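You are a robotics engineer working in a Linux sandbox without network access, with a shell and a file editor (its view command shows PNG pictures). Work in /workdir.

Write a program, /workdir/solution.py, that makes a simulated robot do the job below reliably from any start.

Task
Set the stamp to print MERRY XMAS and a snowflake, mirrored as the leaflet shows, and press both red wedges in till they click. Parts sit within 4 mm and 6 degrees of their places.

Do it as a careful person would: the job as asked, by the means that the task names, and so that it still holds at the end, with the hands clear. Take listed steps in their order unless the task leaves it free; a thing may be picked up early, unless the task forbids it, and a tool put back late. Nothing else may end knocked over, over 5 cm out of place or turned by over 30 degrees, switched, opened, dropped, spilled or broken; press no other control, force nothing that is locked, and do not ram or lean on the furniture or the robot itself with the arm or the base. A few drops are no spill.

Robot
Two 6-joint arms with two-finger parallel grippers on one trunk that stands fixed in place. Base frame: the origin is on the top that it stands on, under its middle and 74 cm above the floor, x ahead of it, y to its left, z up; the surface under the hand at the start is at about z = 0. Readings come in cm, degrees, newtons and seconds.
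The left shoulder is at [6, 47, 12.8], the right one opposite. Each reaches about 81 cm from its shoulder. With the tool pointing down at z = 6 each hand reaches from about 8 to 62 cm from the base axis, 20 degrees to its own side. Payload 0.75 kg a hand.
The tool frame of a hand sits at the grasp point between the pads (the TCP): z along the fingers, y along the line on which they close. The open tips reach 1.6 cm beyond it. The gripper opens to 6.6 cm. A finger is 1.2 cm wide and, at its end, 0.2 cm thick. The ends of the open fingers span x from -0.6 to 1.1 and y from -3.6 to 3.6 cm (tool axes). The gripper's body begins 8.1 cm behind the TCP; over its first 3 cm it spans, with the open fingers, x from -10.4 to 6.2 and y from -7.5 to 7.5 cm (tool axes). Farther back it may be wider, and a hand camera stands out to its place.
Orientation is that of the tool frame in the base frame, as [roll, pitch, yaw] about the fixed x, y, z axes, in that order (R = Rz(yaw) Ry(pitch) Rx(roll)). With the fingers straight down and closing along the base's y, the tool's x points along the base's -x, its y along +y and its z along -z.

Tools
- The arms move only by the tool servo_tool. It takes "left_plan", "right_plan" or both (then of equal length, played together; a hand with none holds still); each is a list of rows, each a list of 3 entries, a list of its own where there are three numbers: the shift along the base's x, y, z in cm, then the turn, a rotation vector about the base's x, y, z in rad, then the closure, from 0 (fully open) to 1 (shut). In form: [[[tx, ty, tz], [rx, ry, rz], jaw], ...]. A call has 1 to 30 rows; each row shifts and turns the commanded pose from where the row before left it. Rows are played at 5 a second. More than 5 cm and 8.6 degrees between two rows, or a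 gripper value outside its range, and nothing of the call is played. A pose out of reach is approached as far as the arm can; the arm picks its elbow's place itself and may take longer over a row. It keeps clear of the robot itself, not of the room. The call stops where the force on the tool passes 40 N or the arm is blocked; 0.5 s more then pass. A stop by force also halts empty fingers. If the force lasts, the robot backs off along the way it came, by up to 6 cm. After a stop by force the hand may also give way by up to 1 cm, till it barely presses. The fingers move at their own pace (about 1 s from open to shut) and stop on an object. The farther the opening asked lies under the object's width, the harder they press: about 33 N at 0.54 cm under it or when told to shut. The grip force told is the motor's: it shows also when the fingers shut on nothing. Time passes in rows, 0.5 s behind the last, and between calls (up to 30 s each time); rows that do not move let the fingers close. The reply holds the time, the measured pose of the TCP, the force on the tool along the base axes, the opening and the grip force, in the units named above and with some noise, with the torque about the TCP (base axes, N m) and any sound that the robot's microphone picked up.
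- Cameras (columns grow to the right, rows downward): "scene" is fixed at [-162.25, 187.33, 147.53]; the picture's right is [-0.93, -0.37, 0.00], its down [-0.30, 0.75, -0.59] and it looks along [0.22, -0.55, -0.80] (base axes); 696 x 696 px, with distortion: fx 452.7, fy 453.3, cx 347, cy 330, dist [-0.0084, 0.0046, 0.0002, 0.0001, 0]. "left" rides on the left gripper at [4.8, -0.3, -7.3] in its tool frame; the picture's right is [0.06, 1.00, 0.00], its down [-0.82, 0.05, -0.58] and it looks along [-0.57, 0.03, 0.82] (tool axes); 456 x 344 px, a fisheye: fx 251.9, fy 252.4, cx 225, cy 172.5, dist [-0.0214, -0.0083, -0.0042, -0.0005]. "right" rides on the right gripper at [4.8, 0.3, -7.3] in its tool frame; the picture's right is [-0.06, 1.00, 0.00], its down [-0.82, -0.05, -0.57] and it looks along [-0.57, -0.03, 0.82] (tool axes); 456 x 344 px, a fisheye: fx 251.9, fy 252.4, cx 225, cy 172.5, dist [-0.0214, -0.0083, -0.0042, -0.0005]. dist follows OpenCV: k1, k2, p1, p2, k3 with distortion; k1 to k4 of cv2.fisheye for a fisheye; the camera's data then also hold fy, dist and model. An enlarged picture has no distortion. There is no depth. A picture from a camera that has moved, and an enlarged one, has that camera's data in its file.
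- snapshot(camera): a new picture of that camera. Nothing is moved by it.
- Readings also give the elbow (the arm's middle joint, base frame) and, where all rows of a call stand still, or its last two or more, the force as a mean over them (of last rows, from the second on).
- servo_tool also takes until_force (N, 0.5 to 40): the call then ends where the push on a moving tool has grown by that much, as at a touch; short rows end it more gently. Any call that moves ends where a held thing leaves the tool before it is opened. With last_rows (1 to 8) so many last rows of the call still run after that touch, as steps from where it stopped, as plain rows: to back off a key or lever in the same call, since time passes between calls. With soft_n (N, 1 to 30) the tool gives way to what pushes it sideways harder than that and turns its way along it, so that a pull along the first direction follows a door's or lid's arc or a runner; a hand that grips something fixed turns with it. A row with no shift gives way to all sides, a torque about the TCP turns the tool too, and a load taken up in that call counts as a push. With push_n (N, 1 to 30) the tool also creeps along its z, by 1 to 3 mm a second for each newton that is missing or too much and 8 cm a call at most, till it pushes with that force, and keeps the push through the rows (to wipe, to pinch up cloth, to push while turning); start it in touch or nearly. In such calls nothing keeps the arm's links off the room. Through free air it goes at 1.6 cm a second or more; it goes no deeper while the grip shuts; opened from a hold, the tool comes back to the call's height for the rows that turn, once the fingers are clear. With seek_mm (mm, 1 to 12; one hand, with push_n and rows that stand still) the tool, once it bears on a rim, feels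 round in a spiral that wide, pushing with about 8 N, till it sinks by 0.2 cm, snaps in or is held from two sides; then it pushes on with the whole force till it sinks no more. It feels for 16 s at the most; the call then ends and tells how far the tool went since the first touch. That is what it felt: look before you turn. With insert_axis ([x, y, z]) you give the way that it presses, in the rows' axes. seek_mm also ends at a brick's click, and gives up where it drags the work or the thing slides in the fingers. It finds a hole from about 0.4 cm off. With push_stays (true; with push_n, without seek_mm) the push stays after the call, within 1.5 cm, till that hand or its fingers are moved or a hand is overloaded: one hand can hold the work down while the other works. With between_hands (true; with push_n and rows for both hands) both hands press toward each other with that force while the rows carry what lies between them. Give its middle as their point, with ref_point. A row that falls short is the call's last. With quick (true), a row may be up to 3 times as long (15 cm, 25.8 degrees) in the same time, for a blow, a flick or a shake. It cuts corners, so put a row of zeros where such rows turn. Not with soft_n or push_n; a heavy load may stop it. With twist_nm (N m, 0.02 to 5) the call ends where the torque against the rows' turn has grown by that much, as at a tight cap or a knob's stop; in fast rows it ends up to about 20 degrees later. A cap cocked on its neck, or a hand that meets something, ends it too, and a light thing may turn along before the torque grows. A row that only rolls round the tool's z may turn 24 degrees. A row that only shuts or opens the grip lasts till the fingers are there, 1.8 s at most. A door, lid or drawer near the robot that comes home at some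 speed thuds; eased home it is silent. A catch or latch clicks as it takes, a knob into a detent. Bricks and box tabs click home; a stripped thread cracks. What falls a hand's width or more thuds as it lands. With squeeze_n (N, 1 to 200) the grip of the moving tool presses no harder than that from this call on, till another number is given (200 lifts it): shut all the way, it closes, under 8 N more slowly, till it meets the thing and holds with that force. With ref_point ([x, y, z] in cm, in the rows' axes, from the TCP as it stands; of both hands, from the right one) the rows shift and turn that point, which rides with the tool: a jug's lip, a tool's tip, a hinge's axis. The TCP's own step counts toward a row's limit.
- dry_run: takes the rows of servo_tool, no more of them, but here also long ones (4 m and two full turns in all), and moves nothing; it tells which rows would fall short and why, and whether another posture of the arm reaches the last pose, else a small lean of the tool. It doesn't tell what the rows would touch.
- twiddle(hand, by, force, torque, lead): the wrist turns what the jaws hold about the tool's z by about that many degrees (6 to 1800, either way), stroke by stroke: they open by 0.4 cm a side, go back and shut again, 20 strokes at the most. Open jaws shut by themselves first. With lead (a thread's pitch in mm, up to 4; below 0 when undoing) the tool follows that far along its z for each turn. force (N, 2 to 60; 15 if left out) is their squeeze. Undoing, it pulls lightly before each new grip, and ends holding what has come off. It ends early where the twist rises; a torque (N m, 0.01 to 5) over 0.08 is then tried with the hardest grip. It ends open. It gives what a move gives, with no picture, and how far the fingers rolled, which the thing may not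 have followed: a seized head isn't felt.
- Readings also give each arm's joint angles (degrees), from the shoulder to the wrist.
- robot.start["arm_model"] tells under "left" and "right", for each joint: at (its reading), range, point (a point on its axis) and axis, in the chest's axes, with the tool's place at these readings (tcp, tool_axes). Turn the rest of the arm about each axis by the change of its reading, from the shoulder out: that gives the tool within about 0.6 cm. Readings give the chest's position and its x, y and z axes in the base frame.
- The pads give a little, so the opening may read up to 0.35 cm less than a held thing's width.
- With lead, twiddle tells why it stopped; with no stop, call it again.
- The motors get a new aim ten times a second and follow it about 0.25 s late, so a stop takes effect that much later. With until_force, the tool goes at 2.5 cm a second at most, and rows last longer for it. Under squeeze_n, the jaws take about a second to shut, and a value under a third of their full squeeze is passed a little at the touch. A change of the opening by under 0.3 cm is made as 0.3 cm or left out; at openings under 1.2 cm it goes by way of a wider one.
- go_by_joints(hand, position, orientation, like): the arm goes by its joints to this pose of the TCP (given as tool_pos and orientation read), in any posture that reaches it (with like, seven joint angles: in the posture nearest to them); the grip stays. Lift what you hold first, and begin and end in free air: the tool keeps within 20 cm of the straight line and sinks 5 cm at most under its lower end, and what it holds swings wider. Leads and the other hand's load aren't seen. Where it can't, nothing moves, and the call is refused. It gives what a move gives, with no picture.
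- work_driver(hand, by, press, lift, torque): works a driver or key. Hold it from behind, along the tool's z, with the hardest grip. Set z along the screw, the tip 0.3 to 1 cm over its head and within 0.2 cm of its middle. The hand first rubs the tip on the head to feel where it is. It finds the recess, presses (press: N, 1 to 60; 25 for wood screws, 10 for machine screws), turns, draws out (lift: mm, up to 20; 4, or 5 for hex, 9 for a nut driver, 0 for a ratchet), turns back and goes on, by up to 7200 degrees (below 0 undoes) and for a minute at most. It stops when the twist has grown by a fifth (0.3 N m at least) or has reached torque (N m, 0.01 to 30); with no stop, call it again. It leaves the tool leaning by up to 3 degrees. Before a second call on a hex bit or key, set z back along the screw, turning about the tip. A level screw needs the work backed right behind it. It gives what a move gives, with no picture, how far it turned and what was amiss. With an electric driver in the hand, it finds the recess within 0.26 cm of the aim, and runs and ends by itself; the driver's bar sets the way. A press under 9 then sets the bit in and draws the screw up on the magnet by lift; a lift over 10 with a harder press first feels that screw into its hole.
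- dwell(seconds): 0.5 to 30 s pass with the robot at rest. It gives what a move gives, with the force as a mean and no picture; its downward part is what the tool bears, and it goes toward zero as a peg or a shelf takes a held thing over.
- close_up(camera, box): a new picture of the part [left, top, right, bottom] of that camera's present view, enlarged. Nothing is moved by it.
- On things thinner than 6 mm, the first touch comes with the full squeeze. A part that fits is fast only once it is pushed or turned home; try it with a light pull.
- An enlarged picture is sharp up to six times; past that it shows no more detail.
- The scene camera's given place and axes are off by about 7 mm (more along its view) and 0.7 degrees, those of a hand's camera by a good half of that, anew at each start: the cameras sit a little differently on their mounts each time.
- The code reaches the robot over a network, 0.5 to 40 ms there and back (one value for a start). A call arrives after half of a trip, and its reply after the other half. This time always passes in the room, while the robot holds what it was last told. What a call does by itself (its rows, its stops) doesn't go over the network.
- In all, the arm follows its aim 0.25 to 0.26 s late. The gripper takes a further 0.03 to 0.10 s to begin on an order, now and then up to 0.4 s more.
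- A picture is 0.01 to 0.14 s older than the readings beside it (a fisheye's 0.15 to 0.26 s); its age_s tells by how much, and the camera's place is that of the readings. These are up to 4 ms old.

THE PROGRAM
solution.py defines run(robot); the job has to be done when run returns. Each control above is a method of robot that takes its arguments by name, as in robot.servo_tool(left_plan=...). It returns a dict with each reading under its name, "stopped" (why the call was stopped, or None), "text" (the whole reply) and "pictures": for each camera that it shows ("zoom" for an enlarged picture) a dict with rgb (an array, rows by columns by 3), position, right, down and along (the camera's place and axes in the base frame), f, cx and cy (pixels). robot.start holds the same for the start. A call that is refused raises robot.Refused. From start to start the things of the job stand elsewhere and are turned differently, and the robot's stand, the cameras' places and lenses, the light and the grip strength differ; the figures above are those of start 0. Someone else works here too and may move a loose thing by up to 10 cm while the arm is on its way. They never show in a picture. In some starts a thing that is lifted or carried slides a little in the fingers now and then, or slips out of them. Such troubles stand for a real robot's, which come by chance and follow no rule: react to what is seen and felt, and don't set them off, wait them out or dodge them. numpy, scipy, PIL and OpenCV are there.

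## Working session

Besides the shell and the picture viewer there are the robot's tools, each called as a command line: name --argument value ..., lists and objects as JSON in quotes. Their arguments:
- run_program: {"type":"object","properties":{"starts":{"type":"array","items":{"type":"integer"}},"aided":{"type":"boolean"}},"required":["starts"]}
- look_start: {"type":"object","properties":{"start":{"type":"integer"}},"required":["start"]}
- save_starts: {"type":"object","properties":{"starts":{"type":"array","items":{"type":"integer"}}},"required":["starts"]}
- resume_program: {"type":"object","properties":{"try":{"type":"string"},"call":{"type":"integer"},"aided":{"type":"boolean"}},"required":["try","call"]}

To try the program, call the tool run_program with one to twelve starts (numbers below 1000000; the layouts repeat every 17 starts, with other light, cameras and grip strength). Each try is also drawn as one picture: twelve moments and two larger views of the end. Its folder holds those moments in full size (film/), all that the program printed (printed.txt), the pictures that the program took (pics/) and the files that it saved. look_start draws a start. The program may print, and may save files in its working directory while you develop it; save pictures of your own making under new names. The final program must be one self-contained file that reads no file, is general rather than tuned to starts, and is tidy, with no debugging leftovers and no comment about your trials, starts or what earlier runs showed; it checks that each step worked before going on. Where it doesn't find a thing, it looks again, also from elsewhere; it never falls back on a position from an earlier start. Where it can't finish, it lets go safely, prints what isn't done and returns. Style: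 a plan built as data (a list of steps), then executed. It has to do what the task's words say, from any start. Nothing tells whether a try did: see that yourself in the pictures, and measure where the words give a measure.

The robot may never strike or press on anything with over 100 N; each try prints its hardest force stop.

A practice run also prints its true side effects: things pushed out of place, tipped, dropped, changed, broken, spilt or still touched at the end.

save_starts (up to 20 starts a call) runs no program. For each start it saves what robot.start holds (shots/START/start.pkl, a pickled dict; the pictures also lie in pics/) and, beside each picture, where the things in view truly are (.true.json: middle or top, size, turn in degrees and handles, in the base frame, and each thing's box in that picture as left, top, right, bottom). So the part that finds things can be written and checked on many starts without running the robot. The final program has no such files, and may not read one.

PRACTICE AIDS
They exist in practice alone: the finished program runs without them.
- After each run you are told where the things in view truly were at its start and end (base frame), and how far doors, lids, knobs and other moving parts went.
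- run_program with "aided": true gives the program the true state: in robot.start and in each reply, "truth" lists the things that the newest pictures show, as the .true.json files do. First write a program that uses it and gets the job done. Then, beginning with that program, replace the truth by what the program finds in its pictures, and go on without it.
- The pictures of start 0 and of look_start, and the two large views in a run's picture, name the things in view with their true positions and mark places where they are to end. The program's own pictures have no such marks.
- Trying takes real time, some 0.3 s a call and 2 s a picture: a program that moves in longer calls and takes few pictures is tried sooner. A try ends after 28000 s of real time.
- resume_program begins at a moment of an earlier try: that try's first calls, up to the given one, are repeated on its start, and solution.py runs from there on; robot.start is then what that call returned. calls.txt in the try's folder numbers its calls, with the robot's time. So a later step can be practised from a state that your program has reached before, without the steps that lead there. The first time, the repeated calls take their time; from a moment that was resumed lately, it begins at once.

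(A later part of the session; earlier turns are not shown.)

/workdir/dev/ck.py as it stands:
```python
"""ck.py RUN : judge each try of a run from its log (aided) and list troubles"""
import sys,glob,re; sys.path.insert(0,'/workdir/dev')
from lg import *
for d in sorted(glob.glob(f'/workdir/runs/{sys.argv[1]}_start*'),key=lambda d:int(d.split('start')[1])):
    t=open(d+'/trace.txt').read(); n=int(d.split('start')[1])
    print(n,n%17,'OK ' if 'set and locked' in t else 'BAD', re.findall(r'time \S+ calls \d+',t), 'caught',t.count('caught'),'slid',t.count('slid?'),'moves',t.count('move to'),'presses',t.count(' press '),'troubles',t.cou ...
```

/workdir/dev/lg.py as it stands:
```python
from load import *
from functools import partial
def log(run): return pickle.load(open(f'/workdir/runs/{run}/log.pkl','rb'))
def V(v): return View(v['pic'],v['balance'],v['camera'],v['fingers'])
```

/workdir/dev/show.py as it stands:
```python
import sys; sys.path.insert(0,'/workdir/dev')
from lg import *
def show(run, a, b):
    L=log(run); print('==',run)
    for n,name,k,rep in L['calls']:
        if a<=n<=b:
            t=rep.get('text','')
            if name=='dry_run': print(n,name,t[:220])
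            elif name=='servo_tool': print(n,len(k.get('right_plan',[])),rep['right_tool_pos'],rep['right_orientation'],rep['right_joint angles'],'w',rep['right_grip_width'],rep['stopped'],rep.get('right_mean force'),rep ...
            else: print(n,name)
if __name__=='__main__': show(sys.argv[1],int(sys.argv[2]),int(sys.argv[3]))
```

run_program --starts '[51,53,55,57,59,60,61,62,64,65,66,67]' --aided true

```text
start 51: the program ran to its end; ended at 937 s after 901 calls; force stops 0; side effects: none; picture: runs/024_start51/film.png
truly, at the start (base frame, cm): type holder middle [18.3, -33.8, 0.8], turned -12.0 degrees; letter m block middle [39.5, -6.3, 1.3], turned 153.0 degrees; letter e block middle [36.5, -27.0, 1.3], turned 41.0 degrees; letter r block middle [41.6, -21.0, 1.3], turned 64.0 degrees; letter r block middle [28.0, -26.9, 1.3], turned -83.0 degrees; letter y block middle [25.6, -11.9, 1.3], turned 2.0 degrees; letter m block middle [24.4, -22.5, 1.3], turned 136.0 degrees; letter a block middle [28.6, -21.5, 1.3], turned -16.0 degrees; letter s block middle [35.7, -19.7, 1.3], turned 29.0 degrees; snowflake block middle [23.2, -50.4, 1.3], turned 142.0 degrees; red wedge middle [23.4, -42.6, 0.7], turned 118.0 degrees; red wedge middle [46.9, -18.3, 0.7], turned 160.0 degrees; thick rainbow tag middle [40.5, 49.3, 2.3], turned -90.0 degrees; rainbow trimmings board middle [34.0, 46.0, 1.1], turned -90.0 degrees; sample card middle [43.5, 27.5, 0.5], turned -90.0 degrees; joy tag leaflet middle [62.6, 27.5, 13.3], turned -90.0 degrees
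truly, at the end (base frame, cm): type holder middle [20.0, -30.7, 0.8], turned -29.0 degrees; letter m block middle [21.0, -33.8, 1.9], turned -30.0 degrees; letter e block middle [23.2, -30.0, 1.9], turned -30.0 degrees; letter r block middle [20.4, -28.4, 1.9], turned -30.0 degrees; letter r block middle [21.8, -29.2, 1.9], turned -30.0 degrees; letter y block middle [19.0, -27.6, 1.9], turned -30.0 degrees; letter x block middle [22.4, -34.6, 1.9], turned -30.0 degrees; letter m block middle [24.6, -30.7, 1.9], turned -29.0 degrees; letter a block middle [19.6, -33.0, 1.9], turned -30.0 degrees; letter s block middle [18.3, -32.2, 1.9], turned -29.0 degrees; snowflake block middle [16.8, -31.5, 1.9], turned -29.0 degrees; red wedge middle [17.6, -26.8, 1.7], turned -30.0 degrees; red wedge middle [15.4, -30.6, 1.7], turned -29.0 degrees; thick rainbow tag middle [40.5, 49.3, 2.3], turned -90.0 degrees; rainbow trimmings board middle [34.0, 46.0, 1.1], turned -90.0 degrees; sample card middle [43.5, 27.5, 0.5], turned -90.0 degrees
While setting R in row 1: a part is not where it was.
   at call 222
The stamp is set and locked.
time 937.1 calls 901 pics 267 cpu 37

start 53: the program ran to its end; ended at 782 s after 698 calls; force stops 0; side effects: none; picture: runs/024_start53/film.png
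truly, at the start (base frame, cm): type holder middle [33.9, -16.8, 0.8], turned 164.0 degrees; letter m block middle [29.3, -36.7, 1.3], turned 98.0 degrees; letter e block middle [21.9, -36.3, 1.3], turned 22.0 degrees; letter r block middle [48.3, -2.1, 1.3], turned 15.0 degrees; letter r block middle [42.3, -6.5, 1.3], turned 160.0 degrees; letter y block middle [43.2, -25.6, 1.3], turned -67.0 degrees; letter x block middle [22.5, -6.2, 1.3], turned -117.0 degrees; letter m block middle [29.1, -46.6, 1.3], turned 16.0 degrees; letter a block middle [35.0, -5.5, 1.3], turned 176.0 degrees; letter s block middle [16.7, -16.1, 1.3], turned -148.0 degrees; snowflake block middle [20.4, -22.0, 1.3], turned 55.0 degrees; red wedge middle [23.4, -32.0, 0.7], turned 14.0 degrees; red wedge middle [46.6, -15.9, 0.7], turned 82.0 degrees; gold joy topper middle [25.5, 9.0, 2.5], turned -90.0 degrees; thick burgundy tag middle [40.5, 5.7, 2.3], turned -90.0 degrees; burgundy trimmings board middle [34.0, 9.0, 1.1], turned -90.0 degrees
truly, at the end (base frame, cm): type holder middle [33.9, -16.8, 0.8], turned 164.0 degrees; letter m block middle [29.5, -17.8, 1.9], turned 164.0 degrees; letter e block middle [31.0, -18.2, 1.9], turned 164.0 degrees; letter r block middle [34.0, -19.1, 1.9], turned 164.0 degrees; letter r block middle [32.5, -18.7, 1.9], turned 164.0 degrees; letter y block middle [35.5, -19.6, 1.9], turned 164.0 degrees; letter x block middle [30.7, -13.5, 1.9], turned -16.0 degrees; letter m block middle [32.2, -14.0, 1.9], turned 164.0 degrees; letter a block middle [33.7, -14.5, 1.9], turned 164.0 degrees; letter s block middle [35.2, -14.9, 1.9], turned -16.0 degrees; snowflake block middle [36.8, -15.3, 1.9], turned 164.0 degrees; red wedge middle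 [37.2, -20.0, 1.7], turned 163.0 degrees; red wedge middle [38.4, -15.8, 1.7], turned -16.0 degrees; rainbow trimmings board middle [34.0, 46.0, 1.1], turned -90.0 degrees; thick rainbow tag middle [40.5, 49.3, 2.3], turned -90.0 degrees; sample card middle [43.5, 27.5, 0.5], turned -90.0 degrees
While setting the wedge in row 1: a part is not where it was.
   at call 453
The stamp is set and locked.
time 782.2 calls 698 pics 215 cpu 24

start 55: the program ran to its end; ended at 819 s after 720 calls; force stops 0; side effects: none; picture: runs/024_start55/film.png
truly, at the start (base frame, cm): type holder middle [39.2, -19.7, 0.8], turned -74.0 degrees; letter m block middle [14.4, -35.8, 1.3], turned 140.0 degrees; letter e block middle [22.5, -15.1, 1.3], turned -143.0 degrees; letter r block middle [23.7, -2.1, 1.3], turned 51.0 degrees; letter y block middle [30.2, -19.4, 1.3], turned 44.0 degrees; letter x block middle [26.0, -6.7, 1.3], turned 134.0 degrees; letter m block middle [39.1, -39.9, 1.3], turned 18.0 degrees; letter a block middle [43.2, -9.6, 1.3], turned 71.0 degrees; letter s block middle [30.0, -11.6, 1.3], turned 110.0 degrees; snowflake block middle [19.2, -22.6, 1.3], turned -166.0 degrees; red wedge middle [27.6, -25.0, 0.7], turned 144.0 degrees; red wedge middle [26.7, -32.6, 0.7], turned -179.0 degrees; gold joy topper middle [25.5, 9.0, 2.5], turned -90.0 degrees; burgundy trimmings board middle [34.0, 9.0, 1.1], turned -90.0 degrees; thick burgundy tag middle [40.5, 5.7, 2.3], turned -90.0 degrees; gold jewel middle [33.0, 13.0, 2.5], turned -90.0 degrees
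truly, at the end (base frame, cm): type holder middle [39.2, -19.7, 0.8], turned -74.0 degrees; letter m block middle [42.4, -22.9, 1.9], turned -74.0 degrees; letter e block middle [42.0, -21.4, 1.9], turned -74.0 degrees; letter r block middle [41.1, -18.4, 1.9], turned -74.0 degrees; letter r block middle [41.5, -19.9, 1.9], turned -74.0 degrees; letter y block middle [40.7, -16.8, 1.9], turned -74.0 degrees; letter x block middle [38.2, -24.1, 1.9], turned -74.0 degrees; letter m block middle [37.7, -22.6, 1.9], turned -75.0 degrees; letter a block middle [37.3, -21.1, 1.9], turned -75.0 degrees; letter s block middle [36.9, -19.5, 1.9], turned -75.0 degrees; snowflake block middle [36.5, -18.0, 1.9], turned 105.0 degrees; red wedge middle [36.0, -16.4, 1.7], turned -74.0 degrees; red wedge middle [40.2, -15.2, 1.7], turned 106.0 degrees; rainbow trimmings board middle [34.0, 46.0, 1.1], turned -90.0 degrees; thick rainbow tag middle [40.5, 49.3, 2.3], turned -90.0 degrees; sample card middle [43.5, 27.5, 0.5], turned -90.0 degrees
While setting Y in row 1: a part is not where it was.
   at call 273
The stamp is set and locked.
time 818.8 calls 720 pics 230 cpu 28

start 57: the program ran to its end; ended at 761 s after 678 calls; force stops 0; side effects: none; picture: runs/024_start57/film.png
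truly, at the start (base frame, cm): type holder middle [20.1, -9.2, 0.8], turned -112.0 degrees; letter m block middle [32.1, -22.6, 1.3], turned -8.0 degrees; letter e block middle [46.8, -28.8, 1.3], turned -20.0 degrees; letter r block middle [38.3, -22.9, 1.3], turned -100.0 degrees; letter r block middle [41.3, -42.2, 1.3], turned -44.0 degrees; letter y block middle [21.7, -19.9, 1.3], turned -86.0 degrees; letter m block middle [41.6, -31.8, 1.3], turned 126.0 degrees; letter a block middle [27.1, -26.4, 1.3], turned 105.0 degrees; letter s block middle [30.8, -18.7, 1.3], turned -20.0 degrees; snowflake block middle [32.1, -40.5, 1.3], turned -32.0 degrees; red wedge middle [47.7, -24.5, 0.7], turned 140.0 degrees; red wedge middle [33.5, -1.0, 0.7], turned 134.0 degrees; thick burgundy tag middle [40.5, 5.7, 2.3], turned -90.0 degrees; gold jewel middle [33.0, 13.0, 2.5], turned -90.0 degrees; burgundy trimmings board middle [34.0, 9.0, 1.1], turned -90.0 degrees; gold jewel middle [38.5, 13.0, 2.5], turned -90.0 degrees
truly, at the end (base frame, cm): type holder middle [20.1, -9.2, 0.8], turned -112.0 degrees; letter m block middle [20.6, -13.7, 1.9], turned -112.0 degrees; letter e block middle [21.2, -12.2, 1.9], turned -112.0 degrees; letter r block middle [21.8, -10.8, 1.9], turned -112.0 degrees; letter r block middle [22.5, -9.3, 1.9], turned -112.0 degrees; letter y block middle [23.1, -7.9, 1.9], turned -112.0 degrees; letter x block middle [16.6, -12.1, 1.9], turned -112.0 degrees; letter m block middle [17.1, -10.6, 1.9], turned -112.0 degrees; letter a block middle [17.8, -9.1, 1.9], turned -112.0 degrees; letter s block middle [18.3, -7.7, 1.9], turned 68.0 degrees; snowflake block middle [18.9, -6.2, 1.9], turned 68.0 degrees; red wedge middle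 [23.7, -6.3, 1.7], turned -112.0 degrees; red wedge middle [19.6, -4.6, 1.7], turned -112.0 degrees; thick rainbow tag middle [40.5, 49.3, 2.3], turned -90.0 degrees; rainbow trimmings board middle [34.0, 46.0, 1.1], turned -90.0 degrees; sample card middle [43.5, 27.5, 0.5], turned -90.0 degrees
The stamp is set and locked.
time 761.4 calls 678 pics 213 cpu 25

start 59: the program ran to its end; ended at 806 s after 701 calls; force stops 0; side effects: none; picture: runs/024_start59/film.png
truly, at the start (base frame, cm): type holder middle [31.7, -17.9, 0.8], turned -120.0 degrees; letter m block middle [29.8, -48.8, 1.3], turned -119.0 degrees; letter e block middle [40.1, -38.0, 1.3], turned -36.0 degrees; letter r block middle [19.1, -1.7, 1.3], turned 159.0 degrees; letter r block middle [22.1, -21.4, 1.3], turned -130.0 degrees; letter y block middle [14.7, -27.5, 1.3], turned 30.0 degrees; letter x block middle [43.3, -18.5, 1.3], turned -7.0 degrees; letter m block middle [31.8, -32.4, 1.3], turned -54.0 degrees; letter a block middle [14.0, -14.0, 1.3], turned 85.0 degrees; letter s block middle [44.7, -10.7, 1.3], turned 89.0 degrees; snowflake block middle [17.4, -36.4, 1.3], turned 53.0 degrees; red wedge middle [25.6, -3.1, 0.7], turned 98.0 degrees; red wedge middle [33.5, -39.3, 0.7], turned 40.0 degrees; gold joy topper middle [25.5, 9.0, 2.5], turned -90.0 degrees; thick burgundy tag middle [40.5, 5.7, 2.3], turned -90.0 degrees; burgundy trimmings board middle [34.0, 9.0, 1.1], turned -90.0 degrees
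truly, at the end (base frame, cm): type holder middle [31.6, -17.9, 0.8], turned -120.0 degrees; letter m block middle [28.5, -18.9, 1.9], turned -120.0 degrees; letter e block middle [32.3, -21.1, 1.9], turned -120.0 degrees; letter r block middle [33.9, -18.3, 1.9], turned -119.0 degrees; letter r block middle [33.1, -19.7, 1.9], turned -120.0 degrees; letter y block middle [34.7, -17.0, 1.9], turned -119.0 degrees; letter x block middle [27.8, -20.3, 1.9], turned 60.0 degrees; letter m block middle [31.5, -22.5, 1.9], turned -120.0 degrees; letter a block middle [29.3, -17.5, 1.9], turned -120.0 degrees; letter s block middle [30.1, -16.2, 1.9], turned -120.0 degrees; snowflake block middle [30.9, -14.8, 1.9], turned 60.0 degrees; red wedge middle [31.7, -13.3, 1.7], turned 60.0 degrees; red wedge middle [35.5, -15.5, 1.7], turned -120.0 degrees; rainbow trimmings board middle [34.0, 46.0, 1.1], turned -90.0 degrees; thick rainbow tag middle [40.5, 49.3, 2.3], turned -90.0 degrees; sample card middle [43.5, 27.5, 0.5], turned -90.0 degrees
While setting M in row 2: a part is not where it was.
   at call 292
The stamp is set and locked.
time 805.5 calls 701 pics 216 cpu 24

start 60: the program ran to its end; ended at 874 s after 888 calls; force stops 0; side effects: none; picture: runs/024_start60/film.png
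truly, at the start (base frame, cm): type holder middle [34.0, -23.7, 0.8], turned 179.0 degrees; letter m block middle [42.9, -56.6, 1.3], turned -122.0 degrees; letter e block middle [42.9, -48.2, 1.3], turned 37.0 degrees; letter r block middle [20.1, -35.3, 1.3], turned -111.0 degrees; letter r block middle [35.7, -46.9, 1.3], turned -117.0 degrees; letter y block middle [45.5, -28.2, 1.3], turned 163.0 degrees; letter x block middle [27.7, -7.5, 1.3], turned -156.0 degrees; letter m block middle [30.2, -40.3, 1.3], turned 99.0 degrees; letter a block middle [43.7, -23.2, 1.3], turned -92.0 degrees; letter s block middle [24.1, -30.3, 1.3], turned -95.0 degrees; snowflake block middle [23.7, -21.5, 1.3], turned -97.0 degrees; red wedge middle [18.5, -47.6, 0.7], turned -152.0 degrees; red wedge middle [24.5, -37.5, 0.7], turned 11.0 degrees; gold joy topper middle [25.5, 4.0, 2.5], turned -90.0 degrees; gold jewel middle [33.0, 8.0, 2.5], turned -90.0 degrees; burgundy trimmings board middle [34.0, 4.0, 1.1], turned -90.0 degrees
truly, at the end (base frame, cm): type holder middle [34.0, -23.7, 0.8], turned 179.0 degrees; letter m block middle [31.6, -21.4, 1.9], turned 179.0 degrees; letter e block middle [31.6, -25.8, 1.9], turned 179.0 degrees; letter r block middle [33.1, -25.8, 1.9], turned 179.0 degrees; letter r block middle [34.7, -25.9, 1.9], turned 179.0 degrees; letter y block middle [36.3, -25.9, 1.9], turned 179.0 degrees; letter x block middle [30.1, -21.4, 1.9], turned -1.0 degrees; letter m block middle [30.0, -25.8, 1.9], turned 179.0 degrees; letter a block middle [33.2, -21.4, 1.9], turned 179.0 degrees; letter s block middle [34.8, -21.5, 1.9], turned -1.0 degrees; snowflake block middle [36.4, -21.5, 1.9], turned -1.0 degrees; red wedge middle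 [38.1, -21.5, 1.7], turned -2.0 degrees; red wedge middle [38.0, -25.9, 1.7], turned 179.0 degrees; rainbow trimmings board middle [34.0, 41.0, 1.1], turned -90.0 degrees; thick rainbow tag middle [40.5, 44.3, 2.3], turned -90.0 degrees; stamp leaflet middle [61.4, -28.0, 13.3], turned -90.0 degrees
While setting the wedge in row 2: there is no way to take the part.
   at call 641
While setting the wedge in row 2: there is no way to take the part.
   at call 687
While setting the wedge in row 2: there is no way to take the part.
   at call 733
While setting the wedge in row 2: there is no way to take the part.
   at call 779
The stamp is set and locked.
time 874.3 calls 888 pics 237 cpu 38

start 61: the program ran to its end; ended at 937 s after 879 calls; force stops 0; side effects: none; picture: runs/024_start61/film.png
truly, at the start (base frame, cm): type holder middle [30.8, -24.3, 0.8], turned -85.0 degrees; letter m block middle [38.7, -13.6, 1.3], turned 164.0 degrees; letter e block middle [43.0, -13.3, 1.3], turned -95.0 degrees; letter r block middle [31.1, -34.1, 1.3], turned 4.0 degrees; letter y block middle [17.8, -15.7, 1.3], turned -107.0 degrees; letter x block middle [21.3, -23.5, 1.3], turned -166.0 degrees; letter m block middle [37.8, -38.9, 1.3], turned 81.0 degrees; letter a block middle [20.9, -30.2, 1.3], turned -68.0 degrees; letter s block middle [32.2, -9.2, 1.3], turned -122.0 degrees; snowflake block middle [16.2, -35.8, 1.3], turned 5.0 degrees; red wedge middle [42.4, -31.4, 0.7], turned -110.0 degrees; red wedge middle [28.2, -13.7, 0.7], turned 144.0 degrees; thick rainbow tag middle [40.5, 49.3, 2.3], turned -90.0 degrees; rainbow trimmings board middle [34.0, 46.0, 1.1], turned -90.0 degrees; sample card middle [43.5, 27.5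, 0.5], turned -90.0 degrees; joy tag leaflet middle [62.6, 27.5, 13.3], turned -90.0 degrees
truly, at the end (base frame, cm): type holder middle [30.8, -24.3, 0.8], turned -85.0 degrees; letter m block middle [28.9, -26.9, 1.9], turned -85.0 degrees; letter e block middle [33.2, -26.5, 1.9], turned -85.0 degrees; letter r block middle [33.1, -24.9, 1.9], turned -85.0 degrees; letter r block middle [32.9, -23.4, 1.9], turned -85.0 degrees; letter y block middle [32.8, -21.8, 1.9], turned -85.0 degrees; letter x block middle [28.9, -28.4, 1.9], turned 95.0 degrees; letter m block middle [33.3, -28.1, 1.9], turned -85.0 degrees; letter a block middle [28.7, -25.3, 1.9], turned -85.0 degrees; letter s block middle [28.6, -23.7, 1.9], turned 95.0 degrees; snowflake block middle [28.4, -22.1, 1.9], turned -85.0 degrees; red wedge middle [32.7, -20.1, 1.7], turned 95.0 degrees; red wedge middle [28.3, -20.4, 1.7], turned -85.0 degrees; thick rainbow tag middle [40.5, 49.3, 2.3], turned -90.0 degrees; rainbow trimmings board middle [34.0, 46.0, 1.1], turned -90.0 degrees; sample card middle [43.5, 27.5, 0.5], turned -90.0 degrees
While setting * in row 2: the arm fell short.
   at call 445
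While setting the wedge in row 2: the part is nowhere to be seen.
   at call 719
The stamp is set and locked.
time 937.2 calls 879 pics 261 cpu 31

start 62: the program ran to its end; ended at 704 s after 647 calls; force stops 0; side effects: none; picture: runs/024_start62/film.png
truly, at the start (base frame, cm): type holder middle [30.6, -16.5, 0.8], turned 84.0 degrees; letter m block middle [33.0, -2.1, 1.3], turned 133.0 degrees; letter e block middle [41.1, -15.0, 1.3], turned -127.0 degrees; letter r block middle [24.3, -31.7, 1.3], turned 140.0 degrees; letter r block middle [34.4, -30.7, 1.3], turned -43.0 degrees; letter y block middle [16.7, -18.1, 1.3], turned -172.0 degrees; letter x block middle [16.6, -7.2, 1.3], turned -19.0 degrees; letter m block middle [39.7, -34.2, 1.3], turned 136.0 degrees; letter a block middle [38.4, -1.6, 1.3], turned 64.0 degrees; letter s block middle [28.3, -2.7, 1.3], turned 69.0 degrees; snowflake block middle [23.9, -26.6, 1.3], turned 133.0 degrees; red wedge middle [28.1, -45.7, 0.7], turned 114.0 degrees; red wedge middle [42.4, -20.6, 0.7], turned 35.0 degrees; thick rainbow tag middle [40.5, 49.3, 2.3], turned -90.0 degrees; rainbow trimmings board middle [34.0, 46.0, 1.1], turned -90.0 degrees; sample card middle [43.5, 27.5, 0.5], turned -90.0 degrees
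truly, at the end (base frame, cm): type holder middle [30.6, -16.5, 0.8], turned 84.0 degrees; letter m block middle [33.0, -14.3, 1.9], turned 84.0 degrees; letter e block middle [28.6, -13.8, 1.9], turned 84.0 degrees; letter r block middle [28.5, -15.4, 1.9], turned 84.0 degrees; letter r block middle [28.3, -17.0, 1.9], turned 84.0 degrees; letter y block middle [28.1, -18.6, 1.9], turned 84.0 degrees; letter x block middle [33.2, -12.7, 1.9], turned -96.0 degrees; letter m block middle [28.8, -12.3, 1.9], turned 84.0 degrees; letter a block middle [32.9, -15.9, 1.9], turned 84.0 degrees; letter s block middle [32.7, -17.4, 1.9], turned 84.0 degrees; snowflake block middle [32.5, -19.0, 1.9], turned 84.0 degrees; red wedge middle [27.9, -20.2, 1.7], turned 85.0 degrees; red wedge middle [32.3, -20.7, 1.7], turned -96.0 degrees; thick rainbow tag middle [40.5, 49.3, 2.3], turned -90.0 degrees; rainbow trimmings board middle [34.0, 46.0, 1.1], turned -90.0 degrees; sample card middle [43.5, 27.5, 0.5], turned -90.0 degrees
The stamp is set and locked.
time 703.8 calls 647 pics 212 cpu 22

start 64: the program ran to its end; ended at 757 s after 680 calls; force stops 0; side effects: none; picture: runs/024_start64/film.png
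truly, at the start (base frame, cm): type holder middle [32.5, -33.6, 0.8], turned 60.0 degrees; letter m block middle [21.0, -20.1, 1.3], turned 111.0 degrees; letter e block middle [43.9, -10.2, 1.3], turned 146.0 degrees; letter r block middle [26.9, -11.5, 1.3], turned 96.0 degrees; letter r block middle [31.8, -45.2, 1.3], turned -164.0 degrees; letter y block middle [34.6, -11.0, 1.3], turned 30.0 degrees; letter x block middle [28.7, -19.0, 1.3], turned -59.0 degrees; letter m block middle [46.6, -21.4, 1.3], turned -85.0 degrees; letter a block middle [37.8, -15.2, 1.3], turned -69.0 degrees; letter s block middle [8.3, -6.4, 1.3], turned 158.0 degrees; snowflake block middle [38.9, -9.2, 1.3], turned -52.0 degrees; red wedge middle [43.8, -15.9, 0.7], turned -179.0 degrees; red wedge middle [21.0, -38.0, 0.7], turned -82.0 degrees; thick rainbow tag middle [40.5, 49.3, 2.3], turned -90.0 degrees; rainbow trimmings board middle [34.0, 46.0, 1.1], turned -90.0 degrees; sample card middle [43.5, 27.5, 0.5], turned -90.0 degrees
truly, at the end (base frame, cm): type holder middle [32.5, -33.6, 0.8], turned 60.0 degrees; letter m block middle [32.6, -29.0, 1.9], turned 60.0 degrees; letter e block middle [31.8, -30.3, 1.9], turned 60.0 degrees; letter r block middle [30.2, -33.1, 1.9], turned 60.0 degrees; letter r block middle [31.0, -31.7, 1.9], turned 60.0 degrees; letter y block middle [29.4, -34.5, 1.9], turned 60.0 degrees; letter x block middle [36.4, -31.2, 1.9], turned -120.0 degrees; letter m block middle [35.6, -32.6, 1.9], turned 60.0 degrees; letter a block middle [34.8, -33.9, 1.9], turned 60.0 degrees; letter s block middle [34.0, -35.3, 1.9], turned -120.0 degrees; snowflake block middle [33.2, -36.7, 1.9], turned -120.0 degrees; red wedge middle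 [32.4, -38.2, 1.7], turned -120.0 degrees; red wedge middle [28.6, -35.9, 1.7], turned -120.0 degrees; thick rainbow tag middle [40.5, 49.3, 2.3], turned -90.0 degrees; rainbow trimmings board middle [34.0, 46.0, 1.1], turned -90.0 degrees; stamp leaflet middle [61.4, -23.0, 13.3], turned -90.0 degrees
The stamp is set and locked.
time 757.1 calls 680 pics 210 cpu 25

start 65: the program ran to its end; ended at 771 s after 725 calls; force stops 0; side effects: none; picture: runs/024_start65/film.png
truly, at the start (base frame, cm): type holder middle [28.6, -26.2, 0.8], turned 100.0 degrees; letter m block middle [44.0, -14.6, 1.3], turned -22.0 degrees; letter e block middle [46.2, -22.7, 1.3], turned 58.0 degrees; letter r block middle [24.7, -9.4, 1.3], turned 104.0 degrees; letter r block middle [44.6, -33.9, 1.3], turned -146.0 degrees; letter y block middle [22.8, -36.2, 1.3], turned 56.0 degrees; letter x block middle [25.8, -15.6, 1.3], turned 118.0 degrees; letter m block middle [14.5, -35.0, 1.3], turned 171.0 degrees; letter a block middle [38.9, -9.6, 1.3], turned -179.0 degrees; letter s block middle [39.4, -19.4, 1.3], turned -77.0 degrees; snowflake block middle [30.7, -38.3, 1.3], turned 59.0 degrees; red wedge middle [41.7, -26.0, 0.7], turned 174.0 degrees; red wedge middle [21.2, -13.5, 0.7], turned 144.0 degrees; gold joy topper middle [25.5, 9.0, 2.5], turned -90.0 degrees; thick burgundy tag middle [40.5, 5.7, 2.3], turned -90.0 degrees; burgundy trimmings board middle [34.0, 9.0, 1.1], turned -90.0 degrees
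truly, at the end (base frame, cm): type holder middle [28.6, -26.2, 0.8], turned 100.0 degrees; letter m block middle [30.4, -23.5, 1.9], turned 100.0 degrees; letter e block middle [26.0, -24.2, 1.9], turned 100.0 degrees; letter r block middle [26.6, -27.3, 1.9], turned 100.0 degrees; letter r block middle [26.3, -25.8, 1.9], turned 100.0 degrees; letter y block middle [26.9, -28.9, 1.9], turned 100.0 degrees; letter x block middle [30.1, -21.9, 1.9], turned 100.0 degrees; letter m block middle [25.7, -22.7, 1.9], turned 100.0 degrees; letter a block middle [30.7, -25.0, 1.9], turned 100.0 degrees; letter s block middle [30.9, -26.6, 1.9], turned -80.0 degrees; snowflake block middle [31.2, -28.1, 1.9], turned 100.0 degrees; red wedge middle [27.1, -30.6, 1.7], turned 100.0 degrees; red wedge middle [31.5, -29.8, 1.7], turned 99.0 degrees; rainbow trimmings board middle [34.0, 46.0, 1.1], turned -90.0 degrees; thick rainbow tag middle [40.5, 49.3, 2.3], turned -90.0 degrees; sample card middle [43.5, 27.5, 0.5], turned -90.0 degrees
The stamp is set and locked.
time 770.7 calls 725 pics 222 cpu 23

start 66: the program ran to its end; ended at 813 s after 801 calls; force stops 0; side effects: none; picture: runs/024_start66/film.png
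truly, at the start (base frame, cm): type holder middle [12.8, -6.7, 0.8], turned 85.0 degrees; letter m block middle [32.9, -4.9, 1.3], turned -9.0 degrees; letter e block middle [32.5, -13.8, 1.3], turned 151.0 degrees; letter r block middle [42.2, -17.6, 1.3], turned 30.0 degrees; letter y block middle [29.0, -22.9, 1.3], turned -63.0 degrees; letter x block middle [37.2, -18.0, 1.3], turned -67.0 degrees; letter m block middle [21.9, -24.3, 1.3], turned 162.0 degrees; letter a block middle [39.1, -32.8, 1.3], turned 82.0 degrees; letter s block middle [34.5, -28.7, 1.3], turned -106.0 degrees; snowflake block middle [34.0, -42.1, 1.3], turned -142.0 degrees; red wedge middle [46.6, -13.0, 0.7], turned -45.0 degrees; red wedge middle [27.1, -35.1, 0.7], turned -124.0 degrees; thick rainbow tag middle [40.5, 49.3, 2.3], turned -90.0 degrees; rainbow trimmings board middle [34.0, 46.0, 1.1], turned -90.0 degrees; sample card middle [43.5, 27.5, 0.5], turned -90.0 degrees; joy tag leaflet middle [62.6, 27.5, 13.3], turned -90.0 degrees
truly, at the end (base frame, cm): type holder middle [16.2, -7.8, 0.8], turned 103.0 degrees; letter m block middle [17.8, -5.0, 1.9], turned 103.0 degrees; letter e block middle [13.5, -6.0, 1.9], turned 103.0 degrees; letter r block middle [14.2, -9.1, 1.9], turned 103.0 degrees; letter r block middle [13.9, -7.5, 1.9], turned 103.0 degrees; letter y block middle [14.5, -10.6, 1.9], turned 103.0 degrees; letter x block middle [17.5, -3.5, 1.9], turned -77.0 degrees; letter m block middle [13.2, -4.4, 1.9], turned 103.0 degrees; letter a block middle [18.2, -6.5, 1.9], turned 103.0 degrees; letter s block middle [18.5, -8.1, 1.9], turned -77.0 degrees; snowflake block middle [18.9, -9.6, 1.9], turned -78.0 degrees; red wedge middle [19.2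, -11.3, 1.7], turned -78.0 degrees; red wedge middle [15.0, -12.3, 1.7], turned -78.0 degrees; thick rainbow tag middle [40.5, 49.3, 2.3], turned -90.0 degrees; rainbow trimmings board middle [34.0, 46.0, 1.1], turned -90.0 degrees; sample card middle [43.5, 27.5, 0.5], turned -90.0 degrees
The stamp is set and locked.
time 813.3 calls 801 pics 219 cpu 30

start 67: the program ran to its end; ended at 761 s after 685 calls; force stops 0; side effects: none; picture: runs/024_start67/film.png
truly, at the start (base frame, cm): type holder middle [10.3, -19.9, 0.8], turned 179.0 degrees; letter m block middle [41.5, -47.6, 1.3], turned -71.0 degrees; letter e block middle [32.2, -3.5, 1.3], turned -52.0 degrees; letter r block middle [34.1, -21.1, 1.3], turned -161.0 degrees; letter r block middle [29.4, -42.2, 1.3], turned 88.0 degrees; letter y block middle [34.1, -35.0, 1.3], turned -112.0 degrees; letter x block middle [20.6, -2.2, 1.3], turned -14.0 degrees; letter m block middle [44.1, -31.9, 1.3], turned -137.0 degrees; letter a block middle [27.4, -10.9, 1.3], turned -3.0 degrees; letter s block middle [22.1, -40.1, 1.3], turned -140.0 degrees; snowflake block middle [19.7, -28.5, 1.3], turned 147.0 degrees; red wedge middle [28.5, -19.0, 0.7], turned -141.0 degrees; red wedge middle [39.1, -30.9, 0.7], turned -50.0 degrees; thick rainbow tag middle [40.5, 49.3, 2.3], turned -90.0 degrees; rainbow trimmings board middle [34.0, 46.0, 1.1], turned -90.0 degrees; sample card middle [43.5, 27.5, 0.5], turned -90.0 degrees
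truly, at the end (base frame, cm): type holder middle [10.3, -19.9, 0.8], turned 179.0 degrees; letter m block middle [7.9, -17.7, 1.9], turned 179.0 degrees; letter e block middle [7.9, -22.1, 1.9], turned 179.0 degrees; letter r block middle [9.4, -22.2, 1.9], turned 179.0 degrees; letter r block middle [11.0, -22.2, 1.9], turned 179.0 degrees; letter y block middle [12.6, -22.2, 1.9], turned 179.0 degrees; letter x block middle [6.3, -17.7, 1.9], turned -1.0 degrees; letter m block middle [6.3, -22.1, 1.9], turned 179.0 degrees; letter a block middle [9.5, -17.8, 1.9], turned 179.0 degrees; letter s block middle [11.1, -17.8, 1.9], turned -1.0 degrees; snowflake block middle [12.7, -17.8, 1.9], turned 179.0 degrees; red wedge middle [14.3, -22.2, 1.7], turned -1.0 degrees; red wedge middle [14.4, -17.8, 1.7], turned 0.0 degrees; thick rainbow tag middle [40.5, 49.3, 2.3], turned -90.0 degrees; rainbow trimmings board middle [34.0, 46.0, 1.1], turned -90.0 degrees; sample card middle [43.5, 27.5, 0.5], turned -90.0 degrees
The stamp is set and locked.
time 761.0 calls 685 pics 213 cpu 23
```

```bash
cd /workdir; cp -r src dev/src_v5; python3 dev/ck.py 024; python3 dev/show.py 024_start60 608 645 | cut -c1-260; grep -n -A12 "at call 779" runs/024_start60/trace.txt
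```

```text
51 0 OK  ['time 937.1 calls 901'] caught 2 slid 1 moves 3 presses 3 troubles 1
53 2 OK  ['time 782.2 calls 698'] caught 0 slid 4 moves 3 presses 9 troubles 1
55 4 OK  ['time 818.8 calls 720'] caught 1 slid 2 moves 3 presses 8 troubles 1
57 6 OK  ['time 761.4 calls 678'] caught 0 slid 0 moves 3 presses 9 troubles 0
59 8 OK  ['time 805.5 calls 701'] caught 0 slid 2 moves 3 presses 6 troubles 1
60 9 OK  ['time 874.3 calls 888'] caught 2 slid 3 moves 3 presses 10 troubles 4
61 10 OK  ['time 937.2 calls 879'] caught 3 slid 1 moves 4 presses 10 troubles 2
62 11 OK  ['time 703.8 calls 647'] caught 0 slid 2 moves 3 presses 3 troubles 0
64 13 OK  ['time 757.1 calls 680'] caught 0 slid 4 moves 3 presses 10 troubles 0
65 14 OK  ['time 770.7 calls 725'] caught 1 slid 0 moves 5 presses 4 troubles 0
66 15 OK  ['time 813.3 calls 801'] caught 0 slid 0 moves 3 presses 7 troubles 0
67 16 OK  ['time 761.0 calls 685'] caught 1 slid 1 moves 2 presses 4 troubles 0
== 024_start60
608 3 [38.09, -26.04, 7.58] [175.3, -1.4, 8.5] [35.7, 11.5, 0.0, 105.3, -5.4, 64.1, -150.4] w 6.57 None [-0.08, -0.05, -2.19] 
609 dry_run every row is in reach
610 24 [21.44, -45.43, 7.64] [-178.6, -21.1, -110.6] [25.8, -21.6, 0.0, 145.3, -16.3, 71.7, -36.7] w 6.53 None None 
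611 close_up
612 dry_run right hand would fall short: row 1, 2, 3, 4, 5, 6, 7, 8 (row 1: the arm would meet the robot's body; short by 0.4 cm and 5.0 degrees; no clear posture reaches the last pose from here; it does with the tool turned by [-9.
613 dry_run right hand would fall short: row 4, 5, 6, 7, 8, 9, 10 (row 4: the arm would meet the robot's body; short by 1.6 cm and 4.0 degrees; no clear posture reaches the last pose from here; it does with the tool turned by [-9.0,
614 dry_run right hand would fall short: row 1, 2, 3, 4, 5, 6, 7, 8 (row 1: the arm would meet the robot's body; short by 0.8 cm and 10.0 degrees; no clear posture reaches the last pose from here; it does with the tool turned by [-9
615 dry_run right hand would fall short: row 4, 5, 6, 7, 8, 9, 10 (row 4: the arm would meet the robot's body; short by 1.4 cm and 4.0 degrees; no clear posture reaches the last pose from here; it does with the tool turned by [-9.0,
616 dry_run right hand would fall short: row 1, 2, 3, 4, 5, 6, 7, 8, 9, 10, 11, 12 (row 1: the arm would meet the robot's body; short by 0.3 cm and 19.0 degrees; no clear posture reaches the last pose from here; it does with the too
617 dry_run right hand would fall short: row 9, 10, 11, 12, 13, 14, 15 (row 9: the arm would meet the robot's body; short by 2.0 cm and 5.0 degrees; no clear posture reaches the last pose from here; it does with the tool turned by [
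618 dry_run right hand would fall short: row 1, 2, 3, 4, 5, 6, 7, 8, 9, 10 (row 1: the arm would meet the robot's body; short by 1.2 cm and 29.0 degrees; no clear posture reaches the last pose from here)
619 dry_run right hand would fall short: row 5, 6, 7, 8, 9, 10, 11 (row 5: the arm would meet the robot's body; short by 5.7 cm and 16.0 degrees; no clear posture reaches the last pose from here)
620 dry_run right hand would fall short: row 1, 2, 3, 4, 5, 6, 7, 8 (row 1: the arm would meet the robot's body; short by 0.5 cm and 5.0 degrees; no clear posture reaches the last pose from here)
621 dry_run right hand would fall short: row 4, 5, 6, 7, 8, 9, 10 (row 4: the arm would meet the robot's body; short by 3.4 cm and 6.0 degrees; no clear posture reaches the last pose from here)
622 dry_run right hand would fall short: row 2, 3, 4, 5, 6, 7, 8, 9, 10 (row 2: the arm would meet the robot's body; short by 1.8 cm and 26.0 degrees; no clear posture reaches the last pose from here)
623 dry_run right hand would fall short: row 8, 9, 10, 11, 12, 13, 14 (row 8: the arm would meet the robot's body; short by 5.6 cm and 17.0 degrees; no clear posture reaches the last pose from here)
624 dry_run right hand would fall short: row 1, 2, 3, 4, 5, 6, 7, 8, 9, 10 (row 1: the arm would meet the robot's body; short by 1.3 cm and 29.0 degrees; no clear posture reaches the last pose from here)
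625 dry_run right hand would fall short: row 6, 7, 8, 9, 10, 11, 12 (row 6: the arm would meet the robot's body; short by 5.8 cm and 17.0 degrees; no clear posture reaches the last pose from here)
626 dry_run right hand would fall short: row 1, 2, 3, 4, 5, 6, 7, 8 (row 1: the arm would meet the robot's body; short by 0.5 cm and 4.0 degrees; no clear posture reaches the last pose from here; it does with the tool turned by [2.0
627 dry_run right hand would fall short: row 4, 5, 6, 7, 8, 9, 10 (row 4: the arm would meet the robot's body; short by 2.8 cm and 5.0 degrees; no clear posture reaches the last pose from here; it does with the tool turned by [2.0, 
628 dry_run right hand would fall short: row 1, 2, 3, 4, 5, 6, 7, 8, 9, 10 (row 1: the arm would meet the robot's body; short by 0.4 cm and 7.0 degrees; no clear posture reaches the last pose from here)
629 dry_run right hand would fall short: row 8, 9, 10, 11, 12, 13, 14 (row 8: the arm would meet the robot's body; short by 5.6 cm and 18.0 degrees; no clear posture reaches the last pose from here)
630 dry_run right hand would fall short: row 1, 2, 3, 4, 5, 6, 7, 8, 9, 10, 11, 12 (row 1: the arm would meet the robot's body; short by 0.2 cm and 13.0 degrees; no clear posture reaches the last pose from here; it does with the too
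631 dry_run right hand would fall short: row 9, 10, 11, 12, 13, 14, 15 (row 9: the arm would meet the robot's body; short by 3.1 cm and 6.0 degrees; no clear posture reaches the last pose from here; it does with the tool turned by [
632 dry_run right hand would fall short: row 1, 2, 3, 4, 5, 6, 7, 8, 9, 10 (row 1: the arm would meet the robot's body; short by 1.3 cm and 29.0 degrees; no clear posture reaches the last pose from here)
633 dry_run right hand would fall short: row 6, 7, 8, 9, 10, 11, 12 (row 6: the arm would meet the robot's body; short by 5.7 cm and 25.0 degrees; no clear posture reaches the last pose from here)
634 dry_run right hand would fall short: row 1, 2, 3, 4, 5, 6, 7, 8 (row 1: the arm would meet the robot's body; short by 0.5 cm and 5.0 degrees; no clear posture reaches the last pose from here; it does with the tool turned by [1.0
635 dry_run right hand would fall short: row 4, 5, 6, 7, 8, 9, 10 (row 4: the arm would meet the robot's body; short by 2.2 cm and 5.0 degrees; no clear posture reaches the last pose from here; it does with the tool turned by [1.0, 
636 dry_run right hand would fall short: row 1, 2, 3, 4, 5, 6, 7, 8, 9, 10, 11, 12 (row 1: the arm would meet the robot's body; short by 0.3 cm and 19.0 degrees; no clear posture reaches the last pose from here; it does with the too
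637 dry_run right hand would fall short: row 9, 10, 11, 12, 13, 14, 15 (row 9: the arm would meet the robot's body; short by 2.3 cm and 6.0 degrees; no clear posture reaches the last pose from here; it does with the tool turned by [
638 dry_run right hand would fall short: row 1, 2, 3, 4, 5, 6, 7, 8, 9, 10 (row 1: the arm would meet the robot's body; short by 1.3 cm and 29.0 degrees; no clear posture reaches the last pose from here)
639 dry_run right hand would fall short: row 6, 7, 8, 9, 10, 11, 12 (row 6: the arm would meet the robot's body; short by 5.7 cm and 25.0 degrees; no clear posture reaches the last pose from here)
640 dry_run right hand would fall short: row 1, 2, 3, 4, 5, 6, 7, 8 (row 1: the arm would meet the robot's body; short by 0.8 cm and 10.0 degrees; no clear posture reaches the last pose from here; it does with the tool turned by [-9
641 dry_run right hand would fall short: row 4, 5, 6, 7, 8, 9, 10 (row 4: the arm would meet the robot's body; short by 1.8 cm and 4.0 degrees; no clear posture reaches the last pose from here; it does with the tool turned by [-9.0,
642 3 [21.43, -45.44, 7.64] [-178.5, -21.0, -110.8] [25.8, -21.7, 0.0, 145.3, -16.3, 71.7, -36.6] w 6.53 None [6.2, 4.5, -0.41] 
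643 dry_run every row is in reach
644 16 [36.84, -22.44, 24.27] [-176.4, -19.7, -134.8] [41.0, 21.1, 0.0, 60.5, -5.6, 117.8, -6.6] w 6.57 None [-3.67, -3.46, -2.32] 
645 close_up
466:   at call 779
467-789 survey w
468-792   ribs [0.03 0.01 0.   0.  ] [ 0.87  0.5  -0.  ]
469-792 wedge wedge [ 18.44 -46.9    0.66] 90
470-797   move to [ 32.85 -46.09   0.09] 10
471-801   loc 1.0 48 [-0.04  0.01 -0.01]
472-806   loc 1.0 48 [-0.   -0.01 -0.  ]
473-810   loc 1.0 48 [0.05 0.01 0.  ]
474-811   grip 1.88 31.9 [ 0.06 -0.01  0.07]
475-813   firm 1.0 28 0.012
476-813   held 1.0 28 ch [-0.   -0.   -0.01] [-0. -0.  0.]
477-816   firm 0.91 29 0.016
478-816   held 0.91 29 ch [-0.   -0.01  0.01] [ 0.  -0.1 -0. ]
```

```bash
cd /workdir; grep -n -B6 -A8 "While" runs/024_start61/trace.txt; python3 dev/show.py 024_start61 425 446 | cut -c1-260
```

```text
339-418         at [-0.85 -2.23  0.66] [-0.   0.1  0.2] F [2.45, 2.88, -0.35]
340-423      h 0.82 219 [0.01 0.01 0.02] [0.01 0.02 0.01]
341-423   seated S 0.92 98 [-0.03 -0.05  0.03] [-0.4 -0.1  0.3]
342-423 * * [ 16.58 -35.8    1.25] 0
343-434   loc 1.0 90 [-0.04 -0.04  0.06]
344-440   loc 0.99 91 [ 0.01  0.01 -0.01]
345:While setting * in row 2: the arm fell short.
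346-   at call 445
347-508 survey *w
348-508 * * [ 16.55 -35.84   1.25] 0
349-552   move to [ 18. -22.   0.] 0
350-560   loc 1.0 90 [-0.01 -0.01  0.05]
351-562   loc 1.0 90 [ 0.   -0.01  0.01]
352-565   loc 1.0 90 [ 0.01 -0.04 -0.01]
353-566   grip 1.46 32.8 [-0.02 -0.08 -0.02]
--
460-709    press [1.03, 0.11, 8.61] [ 0.    0.   -0.01] 0
461-710    press [0.8, 0.36, 12.61] [ 0.    0.   -0.02] 0
462-711    press [0.81, 0.25, 14.32] [ 0.    0.   -0.03] 0
463-712    press [1.13, 1.09, 16.65] [-0.03  0.   -0.15] 1
464-719      h 0.89 187 [0.01 0.01 0.02] [ 0.    0.03 -0.01]
465-719   seated wedge 1.0 48 [-0.06  0.01 -0.02] [-0.3 -0.1  0.1]
466:While setting the wedge in row 2: the part is nowhere to be seen.
467-   at call 719
468-748 survey w
469-751   ribs [0.   0.05 0.   0.  ] [ 0.81 -0.59  0.  ]
470-751 wedge wedge [ 28.48 -13.65   0.64] 90
471-751   move to [ 26.01 -12.89   0.64] 90
472-755   loc 1.0 72 [ 0.02 -0.03  0.  ]
473-759   loc 1.0 72 [ 0.01 -0.01 -0.01]
474-765   loc 1.0 72 [-0.01  0.02  0.03]
== 024_start61
425 dry_run right hand would fall short: row 11 (row 11: the arm would meet the robot's body; short by 0.7 cm and 0.0 degrees; no clear posture reaches the last pose from here; it does with the tool turned by [-15.0, -1.0, 0.0] degr
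426 dry_run right hand would fall short: row 13, 14 (row 13: the arm would meet the robot's body; short by 0.6 cm and 0.0 degrees; no clear posture reaches the last pose from here; it does with the tool turned by [-15.0, -1.0, 0.0] 
427 dry_run right hand would fall short: row 15, 16 (row 15: the arm would meet the robot's body; short by 0.7 cm and 0.0 degrees; no clear posture reaches the last pose from here; it does with the tool turned by [-15.0, -1.0, 0.0] 
428 dry_run right hand would fall short: row 13, 14 (row 13: the arm would meet the robot's body; short by 1.0 cm and 0.0 degrees; no clear posture reaches the last pose from here; it does with the tool turned by [-15.0, -1.0, 0.0] 
429 dry_run right hand would fall short: row 14, 15, 16 (row 14: the arm would meet the robot's body; short by 0.4 cm and 0.0 degrees; no clear posture reaches the last pose from here; it does with the tool turned by [-15.0, -1.0, 0
430 dry_run every row is in reach
431 dry_run every row is in reach
432 19 [17.1, -35.92, 7.47] [179.3, -1.4, -175.6] [43.1, -31.4, 0.0, 149.4, 1.6, 62.8, 37.9] w 2.77 None [1.46, 2.54, 0.91] 
433 3 [17.07, -35.95, 7.43] [179.4, -1.6, -175.6] [43.1, -31.3, 0.0, 149.4, 1.6, 62.8, 37.9] w 3.07 None [0.41, 0.57, 0.71] 
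434 close_up
435 6 [16.89, -36.05, 4.98] [-179.6, -1.1, -175.5] [44.6, -27.9, 0.0, 152.8, 0.6, 56.3, 39.7] w 3.07 None None 
436 5 [16.85, -35.96, 4.76] [-179.6, -0.7, -174.4] [45.2, -27.7, 0.0, 153.1, 0.2, 55.4, 39.4] w 3.07 None [0.38, 1.23, 1.36] 
437 5 [16.86, -36.0, 4.74] [-179.8, -0.3, -174.4] [45.2, -28.1, 0.0, 153.4, 0.1, 55.1, 39.5] w 3.07 None [2.38, 1.27, 0.07] 
438 5 [16.86, -36.01, 4.73] [-179.8, -0.3, -174.4] [45.2, -28.1, 0.0, 153.5, 0.1, 55.0, 39.5] w 3.07 None [2.37, 1.14, 0.35] 
439 5 [16.88, -35.99, 4.71] [-179.9, -0.3, -174.4] [45.2, -28.1, 0.0, 153.5, 0.1, 54.9, 39.5] w 3.07 None [0.73, 1.22, 0.6] 
440 close_up
441 5 [16.87, -36.0, 4.7] [-179.8, -0.3, -174.4] [45.2, -28.1, 0.0, 153.5, 0.1, 54.9, 39.5] w 3.07 None None 
442 5 [16.86, -36.01, 4.7] [-179.8, -0.3, -174.4] [45.2, -28.1, 0.0, 153.6, 0.1, 54.9, 39.5] w 3.07 None None 
443 5 [16.86, -36.01, 4.69] [-179.8, -0.3, -174.4] [45.2, -28.1, 0.0, 153.6, 0.1, 54.9, 39.5] w 3.07 None None 
444 5 [16.85, -36.02, 4.68] [-179.8, -0.3, -174.4] [45.2, -28.1, 0.0, 153.6, 0.1, 54.9, 39.5] w 3.07 None None 
445 5 [16.85, -36.03, 4.68] [-179.8, -0.3, -174.4] [45.2, -28.1, 0.0, 153.6, 0.1, 54.9, 39.5] w 3.07 None None 
446 3 [16.86, -36.05, 4.66] [-179.8, -0.2, -174.4] [45.2, -28.1, 0.0, 153.6, 0.1, 54.8, 39.5] w 4.17 None [0.38, 0.59, 0.81] 
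```

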